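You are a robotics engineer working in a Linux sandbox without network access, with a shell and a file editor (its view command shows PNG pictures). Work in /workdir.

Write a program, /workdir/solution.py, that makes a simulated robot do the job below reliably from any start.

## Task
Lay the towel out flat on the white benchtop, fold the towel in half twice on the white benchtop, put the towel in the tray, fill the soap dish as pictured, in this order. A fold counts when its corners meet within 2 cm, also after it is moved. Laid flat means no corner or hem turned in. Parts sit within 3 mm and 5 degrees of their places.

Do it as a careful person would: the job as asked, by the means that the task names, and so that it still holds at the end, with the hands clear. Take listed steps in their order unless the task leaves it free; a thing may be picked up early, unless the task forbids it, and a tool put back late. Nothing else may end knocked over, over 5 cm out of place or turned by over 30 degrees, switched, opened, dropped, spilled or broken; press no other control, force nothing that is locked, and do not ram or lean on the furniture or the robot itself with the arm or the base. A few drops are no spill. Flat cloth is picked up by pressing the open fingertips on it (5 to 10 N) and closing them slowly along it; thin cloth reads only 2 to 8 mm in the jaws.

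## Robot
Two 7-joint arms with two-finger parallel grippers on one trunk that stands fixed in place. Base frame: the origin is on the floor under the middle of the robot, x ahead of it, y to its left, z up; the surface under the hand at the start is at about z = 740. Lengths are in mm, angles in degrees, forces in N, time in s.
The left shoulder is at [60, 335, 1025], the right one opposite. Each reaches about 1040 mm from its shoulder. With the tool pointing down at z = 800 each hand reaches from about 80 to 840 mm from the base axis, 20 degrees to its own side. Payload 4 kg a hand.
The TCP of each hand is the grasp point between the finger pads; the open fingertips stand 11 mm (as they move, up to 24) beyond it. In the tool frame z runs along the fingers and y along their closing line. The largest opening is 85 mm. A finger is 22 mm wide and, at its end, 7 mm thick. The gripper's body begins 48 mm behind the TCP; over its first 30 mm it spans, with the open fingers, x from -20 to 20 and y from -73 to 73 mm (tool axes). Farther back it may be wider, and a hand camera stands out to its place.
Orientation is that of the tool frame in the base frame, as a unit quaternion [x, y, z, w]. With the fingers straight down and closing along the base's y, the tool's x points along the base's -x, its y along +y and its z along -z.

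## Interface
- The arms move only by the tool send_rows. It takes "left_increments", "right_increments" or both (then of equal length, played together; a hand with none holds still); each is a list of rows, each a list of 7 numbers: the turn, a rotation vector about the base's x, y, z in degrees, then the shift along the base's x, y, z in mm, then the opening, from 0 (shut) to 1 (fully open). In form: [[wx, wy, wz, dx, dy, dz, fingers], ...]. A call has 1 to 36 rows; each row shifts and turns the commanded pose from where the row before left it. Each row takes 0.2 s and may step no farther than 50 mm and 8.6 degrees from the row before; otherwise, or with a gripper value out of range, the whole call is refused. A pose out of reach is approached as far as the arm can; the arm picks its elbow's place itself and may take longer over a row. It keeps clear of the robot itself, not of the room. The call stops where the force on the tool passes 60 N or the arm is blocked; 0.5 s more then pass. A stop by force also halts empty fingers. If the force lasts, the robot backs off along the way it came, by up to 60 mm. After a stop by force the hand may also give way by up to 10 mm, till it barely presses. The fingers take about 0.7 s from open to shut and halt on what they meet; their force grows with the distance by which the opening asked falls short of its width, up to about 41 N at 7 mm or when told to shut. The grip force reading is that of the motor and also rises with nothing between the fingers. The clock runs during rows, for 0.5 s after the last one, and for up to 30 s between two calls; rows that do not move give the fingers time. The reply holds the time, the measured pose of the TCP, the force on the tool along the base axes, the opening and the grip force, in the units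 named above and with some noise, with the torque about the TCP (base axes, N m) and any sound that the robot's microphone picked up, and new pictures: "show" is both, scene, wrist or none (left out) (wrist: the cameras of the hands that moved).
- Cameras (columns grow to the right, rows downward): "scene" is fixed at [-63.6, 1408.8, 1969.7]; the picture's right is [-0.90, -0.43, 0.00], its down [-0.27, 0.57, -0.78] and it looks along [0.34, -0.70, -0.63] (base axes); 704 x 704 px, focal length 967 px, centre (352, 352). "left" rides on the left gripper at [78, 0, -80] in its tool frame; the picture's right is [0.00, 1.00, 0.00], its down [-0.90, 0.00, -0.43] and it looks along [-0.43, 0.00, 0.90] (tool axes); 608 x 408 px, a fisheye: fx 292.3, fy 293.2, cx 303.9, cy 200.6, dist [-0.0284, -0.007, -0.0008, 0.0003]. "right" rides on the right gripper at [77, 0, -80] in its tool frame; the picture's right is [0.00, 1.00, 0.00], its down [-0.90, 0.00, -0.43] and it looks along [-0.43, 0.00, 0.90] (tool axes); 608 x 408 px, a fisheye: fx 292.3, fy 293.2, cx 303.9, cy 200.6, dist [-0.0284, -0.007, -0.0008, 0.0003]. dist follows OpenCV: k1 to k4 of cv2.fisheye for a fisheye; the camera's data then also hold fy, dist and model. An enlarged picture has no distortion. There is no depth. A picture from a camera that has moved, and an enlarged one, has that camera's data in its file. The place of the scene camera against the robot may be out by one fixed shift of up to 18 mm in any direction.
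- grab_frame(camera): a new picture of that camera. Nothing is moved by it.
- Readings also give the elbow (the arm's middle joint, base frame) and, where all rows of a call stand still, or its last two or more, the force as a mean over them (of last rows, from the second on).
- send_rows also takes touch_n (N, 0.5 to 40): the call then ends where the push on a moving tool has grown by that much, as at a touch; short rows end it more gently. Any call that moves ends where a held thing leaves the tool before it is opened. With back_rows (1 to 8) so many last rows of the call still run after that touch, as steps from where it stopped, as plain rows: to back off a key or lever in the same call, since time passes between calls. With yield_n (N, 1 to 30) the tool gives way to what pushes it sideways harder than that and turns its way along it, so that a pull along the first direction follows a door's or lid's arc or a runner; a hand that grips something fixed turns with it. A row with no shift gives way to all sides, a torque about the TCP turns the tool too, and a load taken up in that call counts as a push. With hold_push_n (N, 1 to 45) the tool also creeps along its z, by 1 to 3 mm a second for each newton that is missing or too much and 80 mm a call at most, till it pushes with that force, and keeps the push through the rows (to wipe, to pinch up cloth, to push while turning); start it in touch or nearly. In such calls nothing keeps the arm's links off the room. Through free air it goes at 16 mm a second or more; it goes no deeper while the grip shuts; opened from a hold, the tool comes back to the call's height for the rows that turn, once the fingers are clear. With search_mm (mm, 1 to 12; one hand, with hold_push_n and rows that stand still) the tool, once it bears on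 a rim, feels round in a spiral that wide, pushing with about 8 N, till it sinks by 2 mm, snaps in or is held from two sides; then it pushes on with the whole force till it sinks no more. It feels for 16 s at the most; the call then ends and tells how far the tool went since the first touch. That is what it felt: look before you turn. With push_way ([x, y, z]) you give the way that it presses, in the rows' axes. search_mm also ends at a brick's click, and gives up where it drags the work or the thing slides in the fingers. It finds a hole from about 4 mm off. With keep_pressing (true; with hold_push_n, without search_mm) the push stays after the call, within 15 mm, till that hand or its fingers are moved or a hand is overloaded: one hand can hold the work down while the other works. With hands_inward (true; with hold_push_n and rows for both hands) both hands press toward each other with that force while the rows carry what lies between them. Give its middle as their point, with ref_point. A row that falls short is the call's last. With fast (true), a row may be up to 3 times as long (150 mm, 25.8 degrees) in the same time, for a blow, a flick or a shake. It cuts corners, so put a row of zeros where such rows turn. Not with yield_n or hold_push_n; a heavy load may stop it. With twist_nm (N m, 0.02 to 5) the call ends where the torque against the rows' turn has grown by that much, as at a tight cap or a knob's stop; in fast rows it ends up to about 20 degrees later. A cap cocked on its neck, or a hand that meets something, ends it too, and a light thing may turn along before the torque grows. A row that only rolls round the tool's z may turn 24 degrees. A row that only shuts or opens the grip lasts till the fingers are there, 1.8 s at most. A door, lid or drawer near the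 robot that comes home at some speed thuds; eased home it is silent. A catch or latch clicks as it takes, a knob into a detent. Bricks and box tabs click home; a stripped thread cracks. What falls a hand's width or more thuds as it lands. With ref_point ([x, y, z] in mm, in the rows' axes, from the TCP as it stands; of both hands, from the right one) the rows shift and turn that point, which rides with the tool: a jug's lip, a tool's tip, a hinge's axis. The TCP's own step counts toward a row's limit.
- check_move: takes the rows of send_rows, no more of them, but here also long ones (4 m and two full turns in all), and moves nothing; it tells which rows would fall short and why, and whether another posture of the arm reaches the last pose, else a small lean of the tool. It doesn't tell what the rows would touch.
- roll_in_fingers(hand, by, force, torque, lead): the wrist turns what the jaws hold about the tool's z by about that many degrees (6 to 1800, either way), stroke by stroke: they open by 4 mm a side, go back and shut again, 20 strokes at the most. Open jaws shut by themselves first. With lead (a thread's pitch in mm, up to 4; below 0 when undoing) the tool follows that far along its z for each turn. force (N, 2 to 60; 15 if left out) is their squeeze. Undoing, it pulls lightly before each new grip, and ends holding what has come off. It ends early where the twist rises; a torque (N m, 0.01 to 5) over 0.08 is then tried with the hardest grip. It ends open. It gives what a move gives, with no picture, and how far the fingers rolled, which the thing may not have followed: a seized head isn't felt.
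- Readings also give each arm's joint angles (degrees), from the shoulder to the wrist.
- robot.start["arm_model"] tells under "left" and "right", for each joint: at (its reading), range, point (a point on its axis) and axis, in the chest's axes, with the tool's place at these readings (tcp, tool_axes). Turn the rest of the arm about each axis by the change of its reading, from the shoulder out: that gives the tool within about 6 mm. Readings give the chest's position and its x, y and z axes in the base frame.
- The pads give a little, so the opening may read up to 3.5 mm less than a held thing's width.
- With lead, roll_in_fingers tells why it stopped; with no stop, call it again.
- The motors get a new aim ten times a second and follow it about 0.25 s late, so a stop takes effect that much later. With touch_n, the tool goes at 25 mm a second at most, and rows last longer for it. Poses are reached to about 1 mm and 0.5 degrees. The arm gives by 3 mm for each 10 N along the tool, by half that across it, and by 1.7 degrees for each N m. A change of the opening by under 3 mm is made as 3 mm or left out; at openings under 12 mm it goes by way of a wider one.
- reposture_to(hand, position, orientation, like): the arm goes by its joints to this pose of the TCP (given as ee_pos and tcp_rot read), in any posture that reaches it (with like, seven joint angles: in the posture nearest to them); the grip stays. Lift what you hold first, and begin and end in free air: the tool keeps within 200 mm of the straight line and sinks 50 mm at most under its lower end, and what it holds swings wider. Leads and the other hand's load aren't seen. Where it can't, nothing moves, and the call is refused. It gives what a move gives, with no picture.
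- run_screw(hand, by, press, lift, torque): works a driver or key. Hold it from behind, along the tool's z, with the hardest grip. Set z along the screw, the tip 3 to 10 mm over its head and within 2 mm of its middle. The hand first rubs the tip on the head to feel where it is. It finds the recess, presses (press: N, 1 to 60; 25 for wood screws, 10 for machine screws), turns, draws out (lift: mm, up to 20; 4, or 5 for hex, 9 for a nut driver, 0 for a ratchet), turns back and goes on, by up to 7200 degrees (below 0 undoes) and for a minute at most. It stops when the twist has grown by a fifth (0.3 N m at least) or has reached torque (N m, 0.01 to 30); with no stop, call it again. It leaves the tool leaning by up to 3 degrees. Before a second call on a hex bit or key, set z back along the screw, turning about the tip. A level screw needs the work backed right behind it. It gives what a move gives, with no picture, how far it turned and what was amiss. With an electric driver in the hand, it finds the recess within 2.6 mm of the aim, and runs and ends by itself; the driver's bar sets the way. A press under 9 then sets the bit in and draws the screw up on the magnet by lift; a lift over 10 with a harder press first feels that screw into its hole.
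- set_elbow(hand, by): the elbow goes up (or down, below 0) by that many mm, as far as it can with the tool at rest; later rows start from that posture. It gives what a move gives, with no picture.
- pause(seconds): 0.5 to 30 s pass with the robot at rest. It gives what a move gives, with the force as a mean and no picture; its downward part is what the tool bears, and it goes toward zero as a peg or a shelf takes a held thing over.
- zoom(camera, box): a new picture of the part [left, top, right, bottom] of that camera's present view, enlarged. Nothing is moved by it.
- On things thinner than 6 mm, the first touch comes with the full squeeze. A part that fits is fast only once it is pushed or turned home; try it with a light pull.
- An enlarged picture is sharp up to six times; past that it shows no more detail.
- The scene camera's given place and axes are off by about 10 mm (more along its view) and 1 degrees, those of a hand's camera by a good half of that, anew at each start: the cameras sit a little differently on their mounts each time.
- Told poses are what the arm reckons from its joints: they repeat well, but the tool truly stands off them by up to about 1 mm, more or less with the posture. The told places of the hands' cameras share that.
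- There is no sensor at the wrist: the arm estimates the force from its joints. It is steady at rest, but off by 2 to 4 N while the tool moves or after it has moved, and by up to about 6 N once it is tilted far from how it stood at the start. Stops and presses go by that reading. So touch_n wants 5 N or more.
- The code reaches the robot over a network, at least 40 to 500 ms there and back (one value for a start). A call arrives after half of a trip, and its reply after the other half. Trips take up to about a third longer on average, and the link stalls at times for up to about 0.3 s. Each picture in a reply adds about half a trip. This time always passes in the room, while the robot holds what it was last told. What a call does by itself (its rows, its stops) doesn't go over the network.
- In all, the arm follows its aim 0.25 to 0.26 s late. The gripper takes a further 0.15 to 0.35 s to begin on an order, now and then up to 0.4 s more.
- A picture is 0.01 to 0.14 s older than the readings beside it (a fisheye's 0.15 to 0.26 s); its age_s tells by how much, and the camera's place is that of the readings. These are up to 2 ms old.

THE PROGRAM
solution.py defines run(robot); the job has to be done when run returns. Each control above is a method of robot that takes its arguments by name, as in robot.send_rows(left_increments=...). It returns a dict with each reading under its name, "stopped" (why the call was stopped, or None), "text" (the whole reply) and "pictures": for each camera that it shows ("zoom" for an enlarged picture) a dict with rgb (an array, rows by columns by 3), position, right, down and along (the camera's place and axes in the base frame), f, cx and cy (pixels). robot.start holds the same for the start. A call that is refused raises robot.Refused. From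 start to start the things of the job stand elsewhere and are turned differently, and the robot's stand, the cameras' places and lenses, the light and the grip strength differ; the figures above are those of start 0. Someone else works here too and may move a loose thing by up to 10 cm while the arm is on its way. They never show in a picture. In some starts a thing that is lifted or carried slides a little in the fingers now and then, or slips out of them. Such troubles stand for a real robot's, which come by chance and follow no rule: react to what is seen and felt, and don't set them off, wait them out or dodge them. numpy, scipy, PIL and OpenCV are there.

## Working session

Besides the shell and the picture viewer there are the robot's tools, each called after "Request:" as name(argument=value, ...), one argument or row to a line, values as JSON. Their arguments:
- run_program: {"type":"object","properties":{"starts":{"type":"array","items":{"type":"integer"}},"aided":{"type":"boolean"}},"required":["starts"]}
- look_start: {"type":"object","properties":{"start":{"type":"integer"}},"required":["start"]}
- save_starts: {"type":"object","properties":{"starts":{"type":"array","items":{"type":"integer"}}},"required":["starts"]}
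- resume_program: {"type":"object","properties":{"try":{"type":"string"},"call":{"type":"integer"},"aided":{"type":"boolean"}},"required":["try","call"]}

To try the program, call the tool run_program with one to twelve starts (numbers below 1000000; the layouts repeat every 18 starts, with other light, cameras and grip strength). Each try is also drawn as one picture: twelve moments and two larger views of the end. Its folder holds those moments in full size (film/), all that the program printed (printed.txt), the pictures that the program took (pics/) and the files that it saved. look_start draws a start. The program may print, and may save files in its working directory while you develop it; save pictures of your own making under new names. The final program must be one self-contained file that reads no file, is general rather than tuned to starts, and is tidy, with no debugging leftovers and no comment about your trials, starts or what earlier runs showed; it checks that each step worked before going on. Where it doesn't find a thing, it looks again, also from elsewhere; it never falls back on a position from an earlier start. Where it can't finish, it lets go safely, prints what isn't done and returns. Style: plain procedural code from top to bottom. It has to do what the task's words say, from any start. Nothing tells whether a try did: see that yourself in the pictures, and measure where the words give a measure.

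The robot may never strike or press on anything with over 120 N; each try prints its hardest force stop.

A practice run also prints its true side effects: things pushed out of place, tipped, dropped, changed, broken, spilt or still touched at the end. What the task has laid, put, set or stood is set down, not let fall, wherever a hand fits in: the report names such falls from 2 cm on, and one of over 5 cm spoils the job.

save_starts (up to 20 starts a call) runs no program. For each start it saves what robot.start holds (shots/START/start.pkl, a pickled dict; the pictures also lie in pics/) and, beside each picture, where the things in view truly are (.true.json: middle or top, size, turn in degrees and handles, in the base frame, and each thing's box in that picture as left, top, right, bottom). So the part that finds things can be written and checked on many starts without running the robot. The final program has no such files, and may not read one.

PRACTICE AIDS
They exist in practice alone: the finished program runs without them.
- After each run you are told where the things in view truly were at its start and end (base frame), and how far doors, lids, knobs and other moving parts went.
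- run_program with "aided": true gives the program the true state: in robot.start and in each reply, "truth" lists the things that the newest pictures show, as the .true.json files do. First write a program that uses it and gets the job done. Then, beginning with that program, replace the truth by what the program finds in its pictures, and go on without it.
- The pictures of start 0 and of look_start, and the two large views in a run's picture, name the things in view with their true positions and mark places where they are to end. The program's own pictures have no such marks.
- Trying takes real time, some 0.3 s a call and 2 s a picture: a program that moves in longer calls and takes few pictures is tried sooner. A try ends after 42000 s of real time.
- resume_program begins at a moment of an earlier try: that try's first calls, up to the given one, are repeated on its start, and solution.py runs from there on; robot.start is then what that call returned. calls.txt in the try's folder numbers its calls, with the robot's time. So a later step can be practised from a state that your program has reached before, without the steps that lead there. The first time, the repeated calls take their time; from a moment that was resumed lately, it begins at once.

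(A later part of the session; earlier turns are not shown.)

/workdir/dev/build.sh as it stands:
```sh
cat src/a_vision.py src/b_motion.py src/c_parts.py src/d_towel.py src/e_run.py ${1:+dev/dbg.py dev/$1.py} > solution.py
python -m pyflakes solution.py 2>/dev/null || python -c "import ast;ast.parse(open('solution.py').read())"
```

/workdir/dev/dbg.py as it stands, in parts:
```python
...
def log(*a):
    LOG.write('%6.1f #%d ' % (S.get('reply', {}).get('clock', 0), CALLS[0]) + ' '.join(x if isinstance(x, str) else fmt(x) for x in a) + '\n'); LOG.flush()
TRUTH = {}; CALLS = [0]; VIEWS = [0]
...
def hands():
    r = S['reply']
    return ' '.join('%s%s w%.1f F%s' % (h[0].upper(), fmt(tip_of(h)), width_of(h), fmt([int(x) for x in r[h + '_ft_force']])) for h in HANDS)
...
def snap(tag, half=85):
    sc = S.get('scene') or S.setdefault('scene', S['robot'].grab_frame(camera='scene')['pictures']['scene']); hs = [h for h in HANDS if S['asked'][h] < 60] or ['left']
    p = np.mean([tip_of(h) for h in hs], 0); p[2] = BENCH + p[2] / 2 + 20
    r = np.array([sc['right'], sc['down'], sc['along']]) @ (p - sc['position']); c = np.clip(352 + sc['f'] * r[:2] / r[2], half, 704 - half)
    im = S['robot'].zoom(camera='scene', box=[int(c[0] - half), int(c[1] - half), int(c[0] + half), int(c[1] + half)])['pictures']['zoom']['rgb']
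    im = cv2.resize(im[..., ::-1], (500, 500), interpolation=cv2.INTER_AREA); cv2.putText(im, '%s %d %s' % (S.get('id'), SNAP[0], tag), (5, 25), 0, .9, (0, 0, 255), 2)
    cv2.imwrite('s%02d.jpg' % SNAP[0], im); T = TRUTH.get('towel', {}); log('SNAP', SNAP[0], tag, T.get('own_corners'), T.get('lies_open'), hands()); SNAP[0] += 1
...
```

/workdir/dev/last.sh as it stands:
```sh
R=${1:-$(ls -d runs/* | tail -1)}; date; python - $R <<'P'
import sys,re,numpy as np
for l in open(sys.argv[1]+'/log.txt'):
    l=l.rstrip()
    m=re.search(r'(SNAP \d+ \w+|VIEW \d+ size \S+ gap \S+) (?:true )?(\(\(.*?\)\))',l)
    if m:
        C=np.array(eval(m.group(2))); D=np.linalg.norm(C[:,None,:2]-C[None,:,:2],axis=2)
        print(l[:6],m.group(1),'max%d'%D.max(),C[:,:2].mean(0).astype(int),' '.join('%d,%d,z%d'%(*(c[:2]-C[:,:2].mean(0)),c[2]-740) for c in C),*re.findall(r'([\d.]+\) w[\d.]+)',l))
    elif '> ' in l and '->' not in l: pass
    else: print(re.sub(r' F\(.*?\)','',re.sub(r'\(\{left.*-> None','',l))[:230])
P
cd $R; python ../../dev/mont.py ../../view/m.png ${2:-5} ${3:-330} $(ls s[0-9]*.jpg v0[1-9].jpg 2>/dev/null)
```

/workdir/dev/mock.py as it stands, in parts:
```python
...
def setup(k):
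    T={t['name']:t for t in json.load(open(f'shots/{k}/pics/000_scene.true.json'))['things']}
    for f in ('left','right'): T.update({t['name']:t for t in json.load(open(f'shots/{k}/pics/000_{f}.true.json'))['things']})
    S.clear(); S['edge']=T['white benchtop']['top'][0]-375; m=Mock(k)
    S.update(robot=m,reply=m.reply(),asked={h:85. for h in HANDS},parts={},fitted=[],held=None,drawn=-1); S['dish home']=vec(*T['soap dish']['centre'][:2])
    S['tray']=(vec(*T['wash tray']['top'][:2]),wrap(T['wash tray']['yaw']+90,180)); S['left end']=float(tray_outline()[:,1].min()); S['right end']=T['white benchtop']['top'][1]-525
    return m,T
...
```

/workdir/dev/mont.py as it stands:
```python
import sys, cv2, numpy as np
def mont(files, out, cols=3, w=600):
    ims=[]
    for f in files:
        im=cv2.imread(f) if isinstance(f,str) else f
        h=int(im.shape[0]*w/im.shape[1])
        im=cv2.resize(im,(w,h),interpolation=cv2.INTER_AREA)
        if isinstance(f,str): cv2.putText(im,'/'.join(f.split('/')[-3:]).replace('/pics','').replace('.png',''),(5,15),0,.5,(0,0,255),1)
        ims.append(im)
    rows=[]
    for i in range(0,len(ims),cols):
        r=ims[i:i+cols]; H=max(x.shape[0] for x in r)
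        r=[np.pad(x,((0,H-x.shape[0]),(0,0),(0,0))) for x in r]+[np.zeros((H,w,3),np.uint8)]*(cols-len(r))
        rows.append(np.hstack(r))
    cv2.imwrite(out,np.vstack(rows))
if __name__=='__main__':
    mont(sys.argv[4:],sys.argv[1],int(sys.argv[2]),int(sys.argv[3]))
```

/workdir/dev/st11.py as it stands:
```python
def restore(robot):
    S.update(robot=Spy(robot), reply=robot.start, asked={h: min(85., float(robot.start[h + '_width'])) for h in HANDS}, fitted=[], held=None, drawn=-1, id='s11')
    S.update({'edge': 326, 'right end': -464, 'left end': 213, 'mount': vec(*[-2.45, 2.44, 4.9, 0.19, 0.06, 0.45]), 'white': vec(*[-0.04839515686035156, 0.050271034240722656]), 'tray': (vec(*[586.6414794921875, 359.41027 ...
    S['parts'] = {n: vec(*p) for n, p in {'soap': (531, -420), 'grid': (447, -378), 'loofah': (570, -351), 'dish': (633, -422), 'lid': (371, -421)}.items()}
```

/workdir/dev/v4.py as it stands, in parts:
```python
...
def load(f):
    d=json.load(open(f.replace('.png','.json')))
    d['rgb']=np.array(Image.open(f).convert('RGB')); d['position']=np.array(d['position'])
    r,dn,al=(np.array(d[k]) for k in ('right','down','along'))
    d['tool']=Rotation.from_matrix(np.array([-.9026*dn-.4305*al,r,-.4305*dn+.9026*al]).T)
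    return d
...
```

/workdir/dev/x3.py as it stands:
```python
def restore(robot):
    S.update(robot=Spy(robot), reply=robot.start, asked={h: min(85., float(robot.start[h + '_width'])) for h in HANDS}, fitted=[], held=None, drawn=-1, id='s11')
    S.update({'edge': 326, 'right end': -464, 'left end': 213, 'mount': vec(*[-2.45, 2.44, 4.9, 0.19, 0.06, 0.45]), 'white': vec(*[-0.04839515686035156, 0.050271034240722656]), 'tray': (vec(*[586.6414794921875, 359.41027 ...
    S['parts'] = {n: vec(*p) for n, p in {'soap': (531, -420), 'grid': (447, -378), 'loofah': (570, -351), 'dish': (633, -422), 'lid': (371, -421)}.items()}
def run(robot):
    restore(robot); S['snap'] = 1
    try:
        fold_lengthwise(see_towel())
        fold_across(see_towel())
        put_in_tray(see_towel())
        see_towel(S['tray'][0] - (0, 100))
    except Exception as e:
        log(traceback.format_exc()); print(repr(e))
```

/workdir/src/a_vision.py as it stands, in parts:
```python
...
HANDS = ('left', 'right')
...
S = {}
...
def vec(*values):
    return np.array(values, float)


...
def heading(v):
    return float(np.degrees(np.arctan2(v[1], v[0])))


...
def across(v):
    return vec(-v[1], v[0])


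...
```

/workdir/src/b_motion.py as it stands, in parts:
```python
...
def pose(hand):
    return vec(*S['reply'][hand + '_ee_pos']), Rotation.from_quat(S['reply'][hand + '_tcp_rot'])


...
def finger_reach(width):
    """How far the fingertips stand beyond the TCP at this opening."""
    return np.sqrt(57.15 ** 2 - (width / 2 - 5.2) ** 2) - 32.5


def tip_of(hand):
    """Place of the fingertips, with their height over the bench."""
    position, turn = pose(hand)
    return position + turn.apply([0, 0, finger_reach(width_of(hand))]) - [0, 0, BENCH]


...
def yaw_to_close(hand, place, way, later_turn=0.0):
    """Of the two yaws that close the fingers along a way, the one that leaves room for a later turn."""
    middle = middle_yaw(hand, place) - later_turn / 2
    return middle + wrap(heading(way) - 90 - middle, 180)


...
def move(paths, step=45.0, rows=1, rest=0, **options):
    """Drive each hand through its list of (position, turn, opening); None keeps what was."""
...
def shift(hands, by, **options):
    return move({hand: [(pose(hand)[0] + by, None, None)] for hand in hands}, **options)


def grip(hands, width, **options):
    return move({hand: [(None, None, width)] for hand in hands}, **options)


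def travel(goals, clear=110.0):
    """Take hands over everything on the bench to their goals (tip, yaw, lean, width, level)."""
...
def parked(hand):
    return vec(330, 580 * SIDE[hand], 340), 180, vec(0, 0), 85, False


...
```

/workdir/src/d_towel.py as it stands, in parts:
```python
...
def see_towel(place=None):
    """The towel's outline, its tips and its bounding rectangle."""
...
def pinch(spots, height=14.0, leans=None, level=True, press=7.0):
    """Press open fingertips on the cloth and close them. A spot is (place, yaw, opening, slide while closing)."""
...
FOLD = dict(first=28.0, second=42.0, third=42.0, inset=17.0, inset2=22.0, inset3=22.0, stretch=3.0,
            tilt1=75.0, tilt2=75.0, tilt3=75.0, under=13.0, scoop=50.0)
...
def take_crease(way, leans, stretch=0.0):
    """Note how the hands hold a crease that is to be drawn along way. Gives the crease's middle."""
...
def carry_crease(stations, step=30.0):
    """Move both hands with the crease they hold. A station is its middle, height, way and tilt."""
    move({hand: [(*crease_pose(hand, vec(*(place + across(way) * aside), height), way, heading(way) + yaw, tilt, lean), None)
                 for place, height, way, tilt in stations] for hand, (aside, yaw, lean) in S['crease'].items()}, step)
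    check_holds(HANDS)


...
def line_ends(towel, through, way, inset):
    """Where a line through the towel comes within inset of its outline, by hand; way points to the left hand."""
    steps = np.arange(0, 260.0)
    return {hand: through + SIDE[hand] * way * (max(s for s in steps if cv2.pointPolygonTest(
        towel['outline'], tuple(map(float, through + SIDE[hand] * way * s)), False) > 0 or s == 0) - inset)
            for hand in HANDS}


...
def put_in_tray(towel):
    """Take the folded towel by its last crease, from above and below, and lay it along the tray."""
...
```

View /workdir/runs/019_start11/film.png

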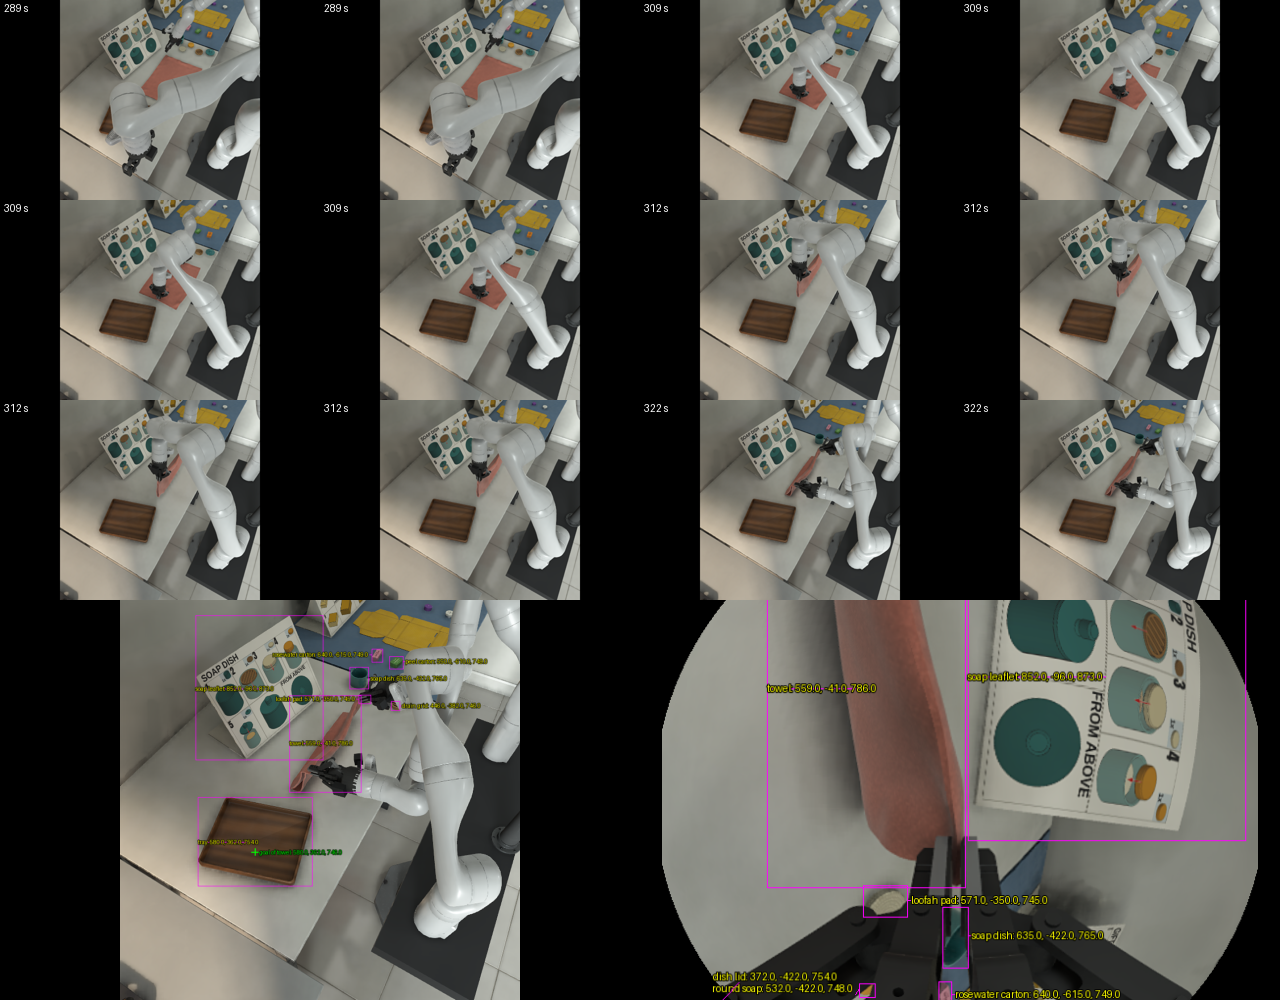

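```bash
cd /workdir; cat > dev/x3b.py <<'E'
def tell(tag):
    T = S['robot'].zoom(camera='scene', box=[200, 200, 500, 500]); log('SNAP 0', tag, TRUTH['towel']['own_corners'], hands())
def fold_over(towel, ridge=25, width=42, short=46):
    way = -towel['way'] * np.sign(towel['way'][1])
    sides = line_ends(towel, towel['middle'], -across(way), 22)
    ends = {hand: line_ends(towel, sides[hand], -way, 0) for hand in HANDS}
    log('ends', ends)
    pinch({hand: (ends[hand]['left'] + way * ridge, 270 + heading(way), width, vec(0, 0)) for hand in HANDS}, 20,
          {'left': across(way) * -28, 'right': across(way) * 9})
    tell('pinched')
    start = take_crease(way, {'left': 28, 'right': 9}, 0)
    end = (ends['left']['right'] + ends['right']['right']) / 2 - way * short
    span = (end - start) @ way
    carry_crease([(start + way * 15, 45, way, 0)], 20)
    carry_crease([(start + way * span * .25, 110, way, 0), (start + way * span * .55, 165, way, 0)], 25)
    carry_crease([(end - way * 70, 105, way, 0), (end - way * 15, 45, way, 0), (end, 20, way, 0)], 20)
    grip(HANDS, 42, rows=5, rest=1); snap('open', 50)
    shift(HANDS, vec(0, 0, 70), step=15); snap('free', 50)
    move({'left': [(pose('left')[0] + vec(-60, 40, 40), None, None)]})
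def run(robot):
    restore(robot); S['snap'] = 1
    try:
        fold_over(see_towel())
        FOLD['tilt3'] = 50
        put_in_tray(see_towel())
        see_towel(S['tray'][0] - (0, 100))
    except Exception as e:
        log(repr(e), hands(), S['reply']['left_joint angles'], S['reply']['right_joint angles']); print(repr(e))
E
cat dev/st11.py dev/x3b.py > dev/x3.py; sh dev/build.sh x3
```

```text
(no output)
```

Request:
resume_program(
  try="013_start11",
  call=140,
  aided=true,
)

```text
start 11: the program ran to its end; ended at 427 s after 41 calls; force stops 0; side effects: none; picture: runs/020_start11/film.png
truly, at the start (base frame, mm): towel middle [555.0, 72.0, 761.0], its own corners [[643.0, 117.0, 743.0], [581.0, -25.0, 743.0], [592.0, -16.0, 764.0], [519.0, 190.0, 743.0]], 28% lying open; white benchtop top [700.0, 60.0, 740.0], turned -90.0 degrees; wash tray top [580.0, 362.0, 746.0], turned -74.0 degrees; soap dish middle [647.0, -149.0, 765.0], turned -49.0 degrees; drain grid middle [446.0, -382.0, 746.0], turned 83.0 degrees; loofah pad middle [646.0, -265.0, 745.0], turned -111.0 degrees; round soap middle [506.0, -307.0, 748.0], turned 96.0 degrees; dish lid middle [531.0, -204.0, 754.0], turned -37.0 degrees; tray middle [580.0, 362.0, 754.0], turned -74.0 degrees
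truly, at the end (base frame, mm): towel middle [547.0, 365.0, 758.0], its own corners [[591.0, 461.0, 749.0], [588.0, 464.0, 774.0], [624.0, 465.0, 761.0], [606.0, 474.0, 751.0]], 27% lying open; white benchtop top [700.0, 60.0, 740.0], turned -90.0 degrees; wash tray top [557.0, 367.0, 746.0], turned -71.0 degrees; soap dish middle [635.0, -422.0, 765.0], turned -50.0 degrees; drain grid middle [446.0, -382.0, 746.0], turned 83.0 degrees; loofah pad middle [571.0, -350.0, 745.0], turned -110.0 degrees; round soap middle [532.0, -422.0, 748.0], turned 96.0 degrees; dish lid middle [372.0, -422.0, 754.0], turned -37.0 degrees; tray middle [557.0, 367.0, 754.0], turned -71.0 degrees
Mishap('the left hand did not get there: out of reach')
```

```bash
cd /workdir; sh dev/last.sh
```

```text
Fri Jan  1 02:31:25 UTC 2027
 332.5 VIEW 0 size (160,400) gap 14.0 max395 [557 -43] 0,-196,z3 -4,197,z3 2,195,z6 2,-197,z9
 332.5 #2 ends {left:{left:(446,153) right:(446,-239)} right:{left:(551,155) right:(551,-242)}}
 354.6 #7 pinch  L(449,127,10.1) w8.4 R(550,131,5.7) w7.6
 354.6 SNAP 0 pinched max371 [555 -43] 5,-182,z3 -17,188,z3 5,177,z3 7,-183,z9 10.1) w8.4 5.7) w7.6
 356.8 SNAP 0 carry_crease max349 [555 -53] 5,-172,z3 -17,176,z28 4,169,z38 7,-173,z9 41.5) w7.6 41.2) w7.6
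 361.4 SNAP 1 carry_crease max189 [ 556 -133] 5,-91,z3 -17,95,z151 5,88,z162 7,-92,z9 165) w7.6 165) w7.6
 365.4 SNAP 2 carry_crease max48 [ 555 -205] 5,-18,z3 -17,24,z19 3,12,z19 7,-18,z9 23.4) w8.0 21.6) w7.6
 369.9 SNAP 3 open max29 [ 556 -211] 4,-11,z3 -12,10,z53 0,11,z58 7,-11,z9 26.8) w42.0 22.6) w42.4
 372.4 SNAP 4 free max26 [ 559 -232] 1,9,z3 -8,0,z28 2,-17,z19 4,8,z9 91.1) w42.0 92.9) w42.4
 382.4 VIEW 1 size (156,219) gap 12.6 max26 [ 559 -232] 1,9,z3 -8,0,z28 2,-17,z19 4,8,z9
 395.6 #26 touch {left:(-0.34,26.1,-2.42) right:(0.69,25.1,-0.11)}
 400.8 #28 gripped L(540,-65.0,12.5) w10.0 R(432,-67.1,13.9) w11.6
 404.0 SNAP 5 carry_crease max35 [ 563 -154] -2,17,z71 2,-14,z117 -9,-16,z83 9,14,z82 254) w9.6 255) w11.2
 408.3 SNAP 6 carry_crease max29 [679 294] -14,1,z72 14,-2,z118 5,-13,z84 -5,14,z84 256) w9.2 257) w10.8
 411.6 SNAP 7 carry_crease max33 [700 468] -14,-8,z62 15,6,z107 13,-6,z72 -13,8,z74 245) w9.2 245) w10.8
 418.2 SNAP 8 carry_crease max36 [629 459] -11,-5,z9 -14,-1,z34 21,-2,z22 4,8,z10 34.0) w8.8 32.9) w10.8
 426.6 #38 Mishap('the left hand did not get there: out of reach') L(455,383,76.8) w34.8 R(482,270,84.5) w34.4 (-92.6,75.2,-60.0,145,-175,21.7,153) (81.4,55.4,37.7,105,21.8,-32.1,21.0)
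```

View /workdir/view/m.png

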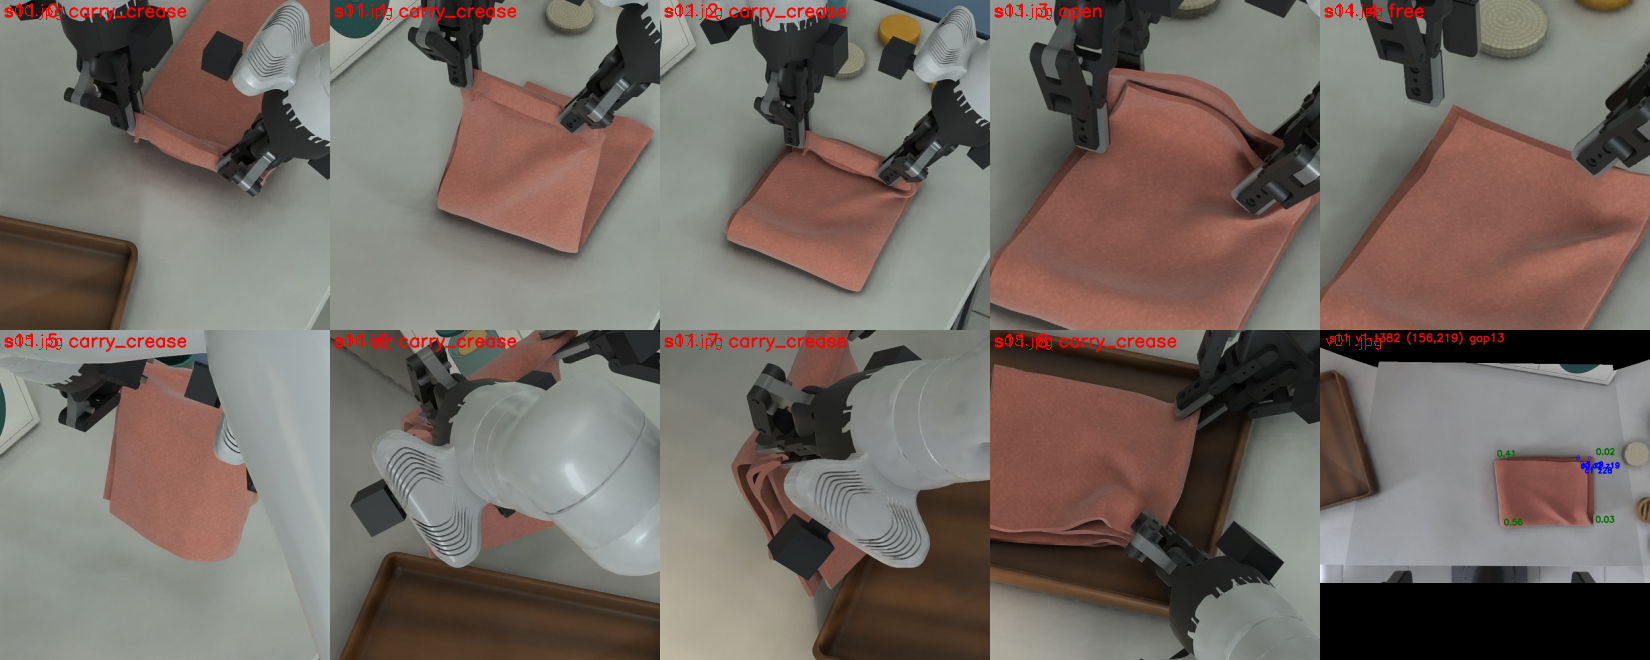

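```bash
cd /workdir; ls runs | tail -2; ls runs/020_start11
```

```text
019_start11
020_start11
calls.txt
film
film.png
log.txt
pics
printed.txt
s00.jpg
s01.jpg
s02.jpg
s03.jpg
s04.jpg
s05.jpg
s06.jpg
s07.jpg
s08.jpg
solution.py
v00.jpg
v00.pkl
v01.jpg
v01.pkl
```

```bash
cd /workdir; cat > dev/lay.py <<'E'
src=open('dev/mock.py').read().split("if __name__")[0]; exec(src)
for k in range(18):
    m,T=setup(k); print(k,'edge %.0f L %.0f R %.0f tray %s %.0f'%(S['edge'],S['left end'],S['right end'],S['tray'][0],S['tray'][1]),'leaflet',T.get('soap leaflet',{}).get('centre'))
a=m.start['arm_model']
for h in a: print(h,{k:np.round(v,2).tolist() if k!='name' else v for k,v in a[h].items()})
E
python dev/lay.py; python dev/corn.py 013 | cut -c1-200 | head -50
```

```text
0 edge 375 L 201 R -465 tray [683. 357.] 22 leaflet None
1 edge 425 L 95 R -615 tray [644. 234.] -12 leaflet None
2 edge 325 L 118 R -565 tray [537. 276.] 23 leaflet [928.0, -286.0, 873.0]
3 edge 375 L 98 R -565 tray [676. 229.] 8 leaflet None
4 edge 275 L 186 R -515 tray [570. 315.] -7 leaflet [764.0, -229.0, 873.0]
5 edge 225 L 129 R -565 tray [413. 274.] -15 leaflet [785.0, -239.0, 873.0]
6 edge 375 L 167 R -515 tray [618. 335.] -31 leaflet None
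7 edge 375 L 259 R -465 tray [700. 394.] 10 leaflet None
8 edge 375 L 201 R -465 tray [628. 330.] -7 leaflet None
9 edge 375 L 292 R -415 tray [634. 455.] -27 leaflet None
10 edge 325 L 207 R -465 tray [538. 322.] -1 leaflet None
11 edge 325 L 215 R -465 tray [580. 362.] 16 leaflet None
12 edge 325 L 91 R -565 tray [616. 239.] -17 leaflet None
13 edge 325 L 89 R -565 tray [541. 256.] -30 leaflet None
14 edge 275 L 153 R -615 tray [566. 275.] 4 leaflet [776.0, -176.0, 873.0]
15 edge 325 L 299 R -415 tray [516. 447.] 17 leaflet None
16 edge 225 L 206 R -465 tray [441. 365.] 24 leaflet [762.0, -140.0, 873.0]
17 edge 325 L 96 R -565 tray [556. 227.] -8 leaflet None
s1 
   thwise w3.2/7.2 !! carry_crease Mishap('the left hand did not get there: out of reach'
s2 
   thwise w8.8/8.0 [[23, 15], [27, 9]] (153,418) 
   across w4.8/4.4 !! carry_crease Mishap('the left hand did not get there: stopped in ro
s5 
   thwise w3.5/4.3 !! carry_crease Mishap('the left hand did not get there: out of reach'
s7 
   thwise w4.1/4.3 [[7, -2], [2, 1]] (161,401) 
   across w8.1/8.1 VAR 0 max31 (160,212) gap9.7 8,-2,z12 9,5,z5 -19,-5,z3 2,2,z3 
   n_tray w6.8/5.9 VAR 1 max43 (173,213) gap18.6 6,4,z15 11,11,z8 -24,-12,z3 7,-2,z3 
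   n_tray w7.6/8.9 max36 (185,228) gap31.3 -3,1,z22 9,16,z12 -13,-13,z10 7,-4,z10
s8 
   thwise w3.6/4.0 !! carry_crease Mishap('the left hand did not get there: out of reach'
s9 
   thwise w14.5/11.2 [[-1, 6], [4, 4]] (159,401) 
   across w4.1/7.1 VAR 1 max117 (192,249) gap46.2 -17,54,z8 27,-52,z8 -26,51,z3 15,-52,z3 
   n_tray w8.3/7.7 VAR 2 max123 (201,230) gap48.5 24,-59,z9 -36,47,z3 -6,60,z3 19,-49,z3 
   n_tray w6.5/8.8 max137 (193,257) gap47.6 2,-65,z19 -5,-57,z11 19,70,z9 -16,53,z9
s10 
   thwise w4.2/4.2 !! carry_crease Mishap('the left hand did not get there: out of reach'
s11 
   thwise w3.6/4.0 [[7, -2], [3, -1]] (160,400) 
   across w7.6/8.4 VAR 2 max25 (157,212) gap8.8 6,-4,z11 7,1,z7 2,5,z3 -17,-2,z3 
   n_tray w9.2/10.8 VAR 0 max29 (162,217) gap15.4 -3,-11,z10 11,4,z8 8,5,z3 -17,2,z3 
   n_tray w8.0/10.0 max27 (178,221) gap19.9 6,10,z18 -7,-13,z16 6,3,z12 -5,0,z9
s15 
   thwise w4.0/4.4 !! carry_crease Mishap('the left hand did not get there: out of reach'Traceback (most recent call last):
  File "/workdir/dev/lay.py", line 5, in <module>
    for h in a: print(h,{k:np.round(v,2).tolist() if k!='name' else v for k,v in a[h].items()})
                           ~~~~~~~~^^^^^
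    return _wrapfunc(a, 'round', decimals=decimals, out=out)
    return _wrapit(obj, method, *args, **kwds)
    result = getattr(arr, method)(*args, **kwds)
numpy._core._exceptions._UFuncOutputCastingError: Cannot cast ufunc 'multiply' output from dtype('float64') to dtype('bool') with casting rule 'same_kind'
```

```bash
cd /workdir; python - <<'E'
import pickle,numpy as np
s=pickle.load(open('shots/0/start.pkl','rb'))
for h in ('left','right'):
    for k,v in s['arm_model'][h].items():
        try: print(h,k,np.round(np.array(v,float),2).tolist())
        except Exception: print(h,k,v)
E
cat runs/020_start11/calls.txt | tail -3; sed -n 1,60p dev/mock2.py | cut -c1-200
```

```text
left at [-4.67, 17.53, -40.84, 81.89, 11.41, 84.77, 144.15]
left range [[-175.0, 175.0], [-126.0, 126.0], [-175.0, 175.0], [2.0, 145.0], [-175.0, 175.0], [-117.0, 117.0], [-175.0, 175.0]]
left point [[60.0, 330.0, -128.4], [59.6, 335.4, 0.0], [122.2, 346.9, 200.6], [181.8, 346.9, 402.5], [346.4, 220.1, 384.8], [431.7, 158.2, 375.1], [431.6, 158.0, 207.6]]
left axis [[0.0, 0.0, -1.0], [-0.08, 1.0, 0.0], [0.3, 0.02, 0.95], [0.56, 0.8, -0.2], [0.81, -0.58, -0.09], [0.59, 0.81, 0.0], [0.0, 0.0, -1.0]]
left slides [0.0, 0.0, 0.0, 0.0, 0.0, 0.0, 0.0]
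left tcp [431.7, 158.0, 65.6]
left tool_axes [[-1.0, 0.0, -0.0], [0.0, 1.0, 0.0], [0.0, 0.0, -1.0]]
right at [-48.9, 36.69, -89.39, 91.24, 36.7, 88.64, 138.58]
right range [[-175.0, 175.0], [-126.0, 126.0], [-175.0, 175.0], [2.0, 145.0], [-175.0, 175.0], [-117.0, 117.0], [-175.0, 175.0]]
right point [[60.0, -330.0, -128.4], [56.0, -333.5, 0.0], [133.8, -432.4, 168.7], [213.1, -523.3, 341.2], [366.2, -381.7, 340.1], [445.6, -311.6, 337.6], [445.5, -311.4, 170.1]]
right axis [[0.0, 0.0, 1.0], [0.75, 0.66, 0.0], [-0.39, 0.45, -0.8], [-0.52, 0.61, 0.6], [-0.75, -0.66, 0.02], [-0.66, 0.75, 0.0], [-0.0, -0.0, 1.0]]
right slides [0.0, 0.0, 0.0, 0.0, 0.0, 0.0, 0.0]
right tcp [445.5, -311.4, 28.1]
right tool_axes [[-1.0, 0.0, -0.0], [0.0, 1.0, 0.0], [0.0, 0.0, -1.0]]
179 418.6 s zoom
180 423.1 s send_rows
181 426.6 s send_rows
import time
exec(open('dev/mock.py').read().split("if __name__")[0])
NM={'soap':'round soap','grid':'drain grid','loofah':'loofah pad','dish':'soap dish','lid':'dish lid'}
photo=lambda box=None:None
measure=lambda whole,name,guess,lift=0,within=35:guess
find_parts=lambda:None
check_part=lambda:None
cl=clearance
for k in range(18):
    m,T=setup(k); travel({h:parked(h) for h in HANDS})
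    S['parts']={n:vec(*T[NM[n]]['centre'][:2]) for n in NM if NM[n] in T}
    S['towel']=np.float32([vec(*T['towel']['centre'][:2])+110*along(a) for a in range(0,360,10)])
    o=[]
    mp=move_part
    def move_part(n,g): o.append('%s %d h%d room%d'%(n,length(g-S['parts'][n]),cl(n,S['parts'][n],g),room_at(g,n))); mp(n,g)
    t=time.time(); make_room(); move_part=mp
    print(k,len(S['parts']),o,rep(m,''),int(m.t),round(time.time()-t,1))
    try: insert_part('grid')
    except Mishap as e: let_go_of_part()
```

```bash
cd /workdir; grep -n "SNAP\|VAR\|VIEW" runs/013_start11/log.txt | tail -22 | cut -c1-170; ls runs/013_start11/s*.jpg | wc -l; grep -n "def put_in_tray" -A32 dev/d_towel_013.py; cd runs/013_start11; python ../../dev/mont.py ../../view/m.png 5 330 $(ls s[0-9]*.jpg | tail -8) $(ls v*.jpg | tail -2)
```

```text
64: 356.3 #130 SNAP 6 carry_crease ((562,-51.0,779),(561,-28.0,780),(568,-23.0,787),(569,-56.0,787)) 0.07
66: 360.6 #132 SNAP 7 carry_crease ((488,-106,779),(499,-103,779),(512,-112,788),(485,-114,789)) 0.08
68: 362.9 #134 SNAP 8 carry_crease ((589,-42.0,789),(610,-42.0,789),(623,-50.0,797),(586,-51.0,799)) 0.08
70: 367.9 #136 SNAP 9 carry_crease ((573,-45.0,743),(578,-48.0,747),(577,-54.0,751),(553,-52.0,743)) 0.25
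72: 374.0 #140 SNAP 10 lay_crease ((573,-45.0,743),(578,-49.0,747),(577,-54.0,751),(553,-52.0,743)) 0.26
73: 374.0 #140 VAR 2
74: 382.4 #143 VIEW 6 size (157,212) gap 8.8 true ((573,-45.0,743),(578,-49.0,747),(577,-54.0,751),(553,-52.0,743)) 0.26 (((373,-58.4),0.75),((582,-56.1),0.78),((583,99.1
77: 398.8 #149 SNAP 11 pinch ((564,-46.0,743),(569,-50.0,747),(562,-56.0,756),(545,-53.0,743)) 0.24
78: 403.0 #151 SNAP 12 carry_crease ((504,-34.0,807),(513,-36.0,813),(525,-48.0,830),(501,-39.0,812)) 0.07
80: 405.1 #153 SNAP 13 carry_crease ((488,-38.0,809),(497,-39.0,815),(506,-51.0,832),(485,-42.0,814)) 0.07
82: 407.2 #155 SNAP 14 carry_crease ((587,-36.0,799),(597,-37.0,805),(609,-50.0,822),(586,-41.0,804)) 0.07
84: 412.2 #157 SNAP 15 carry_crease ((574,-37.0,743),(578,-38.0,748),(563,-54.0,750),(548,-40.0,743)) 0.25
86: 418.4 #161 SNAP 16 lay_crease ((574,-37.0,743),(577,-38.0,748),(562,-54.0,750),(548,-40.0,743)) 0.27
87: 418.4 #161 VAR 0
88: 426.8 #164 VIEW 7 size (162,217) gap 15.4 true ((574,-37.0,743),(577,-38.0,748),(562,-54.0,750),(548,-40.0,743)) 0.27 (((363,-58.3),0.85),((567,100),0.71),((364,94.2)
91: 441.4 #170 SNAP 17 pinch ((571,-35.0,743),(574,-36.0,748),(557,-53.0,752),(546,-39.0,743)) 0.25
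92: 445.6 #172 SNAP 18 carry_crease ((509,-39.0,805),(525,-32.0,809),(528,-50.0,831),(504,-39.0,809)) 0.07
94: 449.1 #174 SNAP 19 carry_crease ((610,292,806),(622,304,812),(637,283,840),(604,290,807)) 0.07
96: 451.4 #176 SNAP 20 carry_crease ((726,324,799),(735,335,810),(739,311,837),(721,322,800)) 0.09
98: 456.2 #178 SNAP 21 carry_crease ((694,314,752),(695,321,758),(681,297,755),(682,310,749)) 0.26
100: 462.9 #182 SNAP 22 lay_crease ((694,311,752),(694,318,758),(680,294,756),(682,307,749)) 0.28
101: 471.8 #185 VIEW 8 size (178,221) gap 19.9 true ((694,311,752),(694,318,758),(680,294,756),(682,307,749)) 0.28 (((495,247),0.77),((652,466),0.70),((458,401),0.38))
23
356:def put_in_tray(towel):
357-    """Lift the folded towel by its last crease and lay it along the tray."""
358-    inward = towel['way'] * np.sign(towel['way'][0])
359-    way = across(inward)
360-    edge = line_ends(towel, towel['middle'], inward, 0)['right']
361-    width, deep = FOLD['third'], FOLD['deep']
362-    places = line_ends(towel, edge + inward * 25, way, FOLD['inset2'])
363-    middle, bearing = S['tray']
364-    goal = middle - along(bearing + 90) * 12
365-    aside = (goal - SHOULDER['right'][:2]) @ along(bearing + 90) - 62
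366-    leans = {'left': way * 8 - inward * FOLD['scoop'], 'right': -way * np.interp(aside, (800, 900), (28, 42)) - inward * FOLD['scoop']}
367-    pinch({hand: (places[hand] + inward * (deep - width / 2 - 25), 180 + heading(way), width,
368-                  inward * (width / 2 - 5) * FOLD['slide']) for hand in HANDS}, 30, leans, not FOLD['scoop'])
369-    start, first = take_crease(FOLD['stretch'])
370-    hang = LONG / 2 - 15
371-    carry_crease([(vec(*(start + inward * 40), 90), first, 0), (vec(*(start + inward * 110), hang + 70), first, 0)], 20)
372-    carry_crease([(vec(*(start + inward * 110 + (goal - start - inward * 110) * t), hang + 70), first + (bearing + 90 - first) * t, 0)
373-                  for t in (0.3, 0.6, 1.0)], 35)
374-    lay_crease(goal - along(bearing) * 92, bearing + 90, hang, 0, 14, 6)
```

View /workdir/view/m.png

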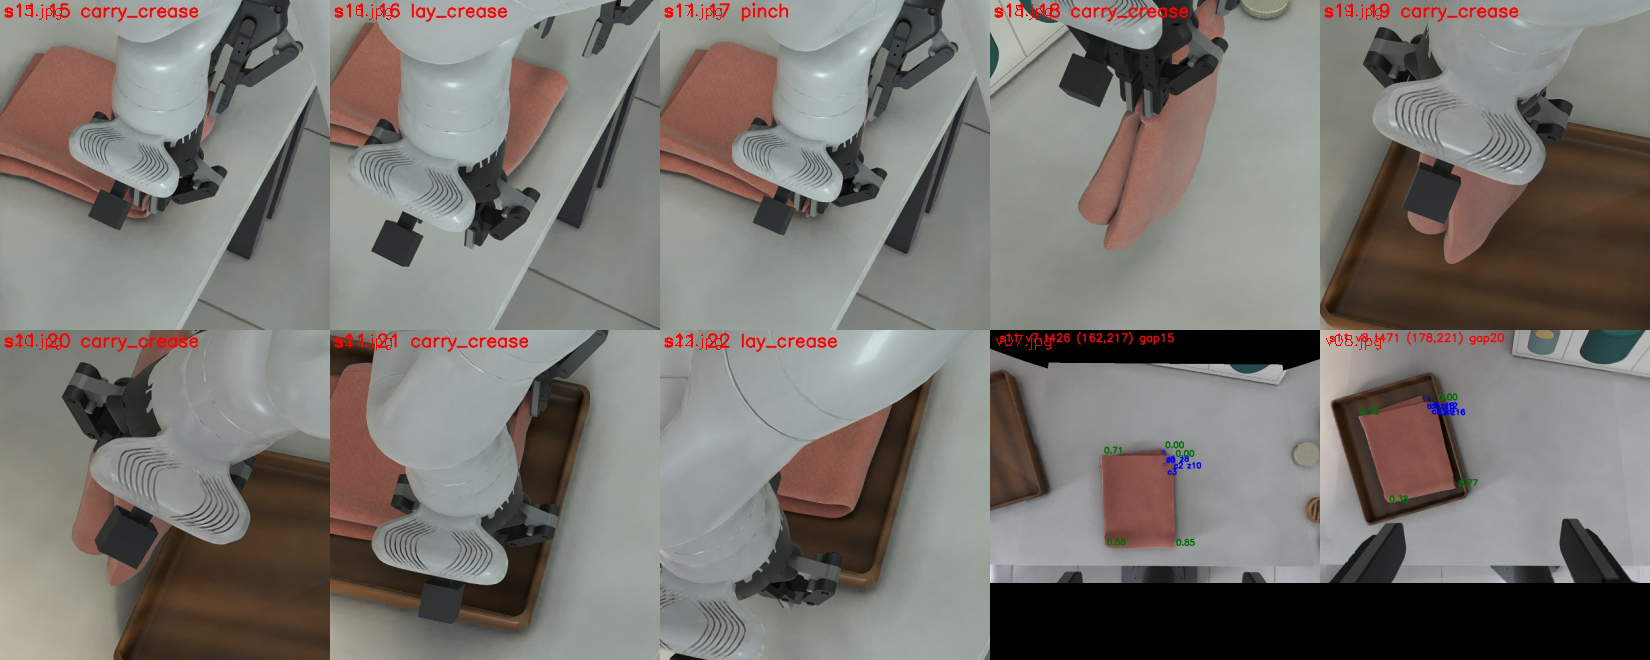

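```bash
cd /workdir; awk '$2>370 && $2<386' runs/013_start11/calls.txt; cat > dev/x3b.py <<'E'
def tell(tag):
    T = S['robot'].zoom(camera='scene', box=[200, 200, 500, 500]); log('SNAP 0', tag, TRUTH['towel']['own_corners'], hands())
def jaws(hand, first, last, press):
    here = pose(hand)[0]
    move({hand: [(here + [0, 0, finger_reach(w) - finger_reach(first)], None, w) for w in np.linspace(first, last, 15)[1:]]},
         rest=2, hold_push_n=press, push_way=[0, 0, -1])
def relay(place, way, width, by, press=7):
    yaw = yaw_to_close('left', place, way)
    travel({'left': (vec(*place, 30), yaw, vec(0, 0), width, True)}, clear=70)
    shift(['left'], vec(0, 0, -34), step=5, touch_n=6); low = tip_of('left')[2]
    log('touch', hands())
    jaws('left', width, 0, press); snap('pinched', 50)
    shift(['left'], vec(0, 0, 110), step=20); snap('lifted', 60)
    shift(['left'], vec(*by, 0), step=20)
    shift(['left'], vec(0, 0, -70), step=10); snap('low', 50)
    shift(['left'], vec(0, 0, -50), step=5, touch_n=6); snap('down', 50)
    jaws('left', 8, width, 5); tell('opened')
    shift(['left'], vec(0, 0, 110), step=20); snap('free', 50)
def run(robot):
    restore(robot)
    try:
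        t = see_towel(); travel({'right': parked('right')}); m, w = t['middle'], t['way']
        relay(m, w, 84, vec(20, 0)); m = m + (20, 0)
        relay(m, across(w), 84, vec(0, 20))
        see_towel()
    except Exception as e:
        log(repr(e), hands(), S['reply']['left_joint angles'], S['reply']['right_joint angles']); print(repr(e))
E
cat dev/st11.py dev/x3b.py > dev/x3.py; sh dev/build.sh x3
```

```text
157 370.6 s send_rows
158 372.4 s send_rows
159 374.0 s send_rows
160 374.4 s zoom
161 378.7 s send_rows
162 382.4 s send_rows
163 382.8 s grab_frame
164 383.4 s zoom
```

Request:
resume_program(
  try="013_start11",
  call=162,
  aided=true,
)

```text
start 11: the program ran to its end; ended at 465 s after 39 calls; force stops 0; side effects: none; picture: runs/021_start11/film.png
truly, at the start (base frame, mm): towel middle [555.0, 72.0, 761.0], its own corners [[643.0, 117.0, 743.0], [581.0, -25.0, 743.0], [592.0, -16.0, 764.0], [519.0, 190.0, 743.0]], 28% lying open; white benchtop top [700.0, 60.0, 740.0], turned -90.0 degrees; wash tray top [580.0, 362.0, 746.0], turned -74.0 degrees; soap dish middle [647.0, -149.0, 765.0], turned -49.0 degrees; drain grid middle [446.0, -382.0, 746.0], turned 83.0 degrees; loofah pad middle [646.0, -265.0, 745.0], turned -111.0 degrees; round soap middle [506.0, -307.0, 748.0], turned 96.0 degrees; dish lid middle [531.0, -204.0, 754.0], turned -37.0 degrees; tray middle [580.0, 362.0, 754.0], turned -74.0 degrees
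truly, at the end (base frame, mm): towel middle [518.0, 35.0, 759.0], its own corners [[562.0, 7.0, 742.0], [577.0, -1.0, 742.0], [598.0, -27.0, 743.0], [547.0, 10.0, 743.0]], 21% lying open; white benchtop top [700.0, 60.0, 740.0], turned -90.0 degrees; wash tray top [580.0, 362.0, 746.0], turned -74.0 degrees; soap dish middle [635.0, -422.0, 765.0], turned -50.0 degrees; drain grid middle [446.0, -382.0, 746.0], turned 83.0 degrees; loofah pad middle [571.0, -350.0, 745.0], turned -110.0 degrees; round soap middle [532.0, -422.0, 748.0], turned 96.0 degrees; dish lid middle [372.0, -422.0, 754.0], turned -37.0 degrees
truly, parts that move: gift box left front ear turns from 90 (shut) to 0 (open) degrees: -0 at the start, -0 to -0 on the way, -0 at the end; gift box left side turns from 90 (shut) to 0 (open) degrees: -0 at the start, -0 to -0 on the way, -0 at the end; gift box inner wall turns from 90 (shut) to 0 (open) degrees: 0 at the start, 0 to 0 on the way, 0 at the end; gift box wall top turns from 90 (shut) to 0 (open) degrees: -0 at the start, -0 to -0 on the way, -0 at the end
```

```bash
cd /workdir; sh dev/last.sh
```

```text
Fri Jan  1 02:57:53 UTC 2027
 384.5 VIEW 0 size (157,212) gap 8.7 max25 [570 -50] 2,5,z3 7,1,z7 6,-4,z11 -17,-2,z3
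 397.3 #5 touch L(479,21.1,14.5) w82.0 R(331,-579,340) w85.2
 401.6 SNAP 0 pinched max24 [553 -42] 2,4,z3 7,2,z7 7,-2,z13 -16,-5,z3 13.4) w18.0 340) w85.2
 405.8 SNAP 1 lifted max23 [499 -51] -3,3,z52 3,0,z58 10,-7,z73 -9,4,z52 119) w18.0 340) w85.2
 409.9 SNAP 2 low max45 [526 -51] -9,2,z3 5,1,z3 24,-7,z14 -19,4,z3 48.2) w18.0 340) w85.2
 413.0 SNAP 3 down max60 [531 -49] -14,0,z3 1,0,z3 36,-2,z10 -23,2,z4 27.1) w17.6 340) w85.2
 418.9 SNAP 0 opened max84 [540 -48] -19,3,z3 -5,0,z3 54,-8,z3 -28,4,z4 20.8) w84.4 340) w85.2
 421.6 SNAP 4 free max81 [540 -48] -19,3,z3 -5,0,z3 52,-7,z3 -28,4,z4 131) w84.4 340) w85.2
 427.7 #20 touch L(499,18.2,27.0) w82.0 R(331,-580,340) w85.2
 433.0 SNAP 5 pinched max67 [537 -37] -15,5,z3 -4,0,z3 42,-12,z3 -23,6,z3 26.5) w18.8 340) w85.2
 435.9 SNAP 6 lifted max42 [557  -6] -6,8,z69 9,0,z69 15,-18,z79 -17,8,z63 134) w17.6 340) w85.2
 440.2 SNAP 7 low max45 [559  12] -6,9,z3 8,1,z3 17,-19,z12 -19,8,z3 63.5) w17.6 340) w85.2
 443.6 SNAP 8 down max63 [561  10] -6,12,z2 6,4,z2 23,-30,z3 -22,14,z3 32.1) w17.6 340) w85.2
 451.3 SNAP 0 opened max62 [570  -3] -8,10,z2 6,2,z2 25,-25,z4 -24,13,z3 26.4) w84.4 340) w85.2
 454.1 SNAP 9 free max63 [571  -2] -9,9,z2 6,1,z2 27,-24,z3 -24,12,z3 136) w84.0 340) w85.2
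 463.6 VIEW 1 size (163,176) gap 17.0 max63 [571  -2] -9,9,z2 6,1,z2 27,-24,z3 -24,12,z3
```

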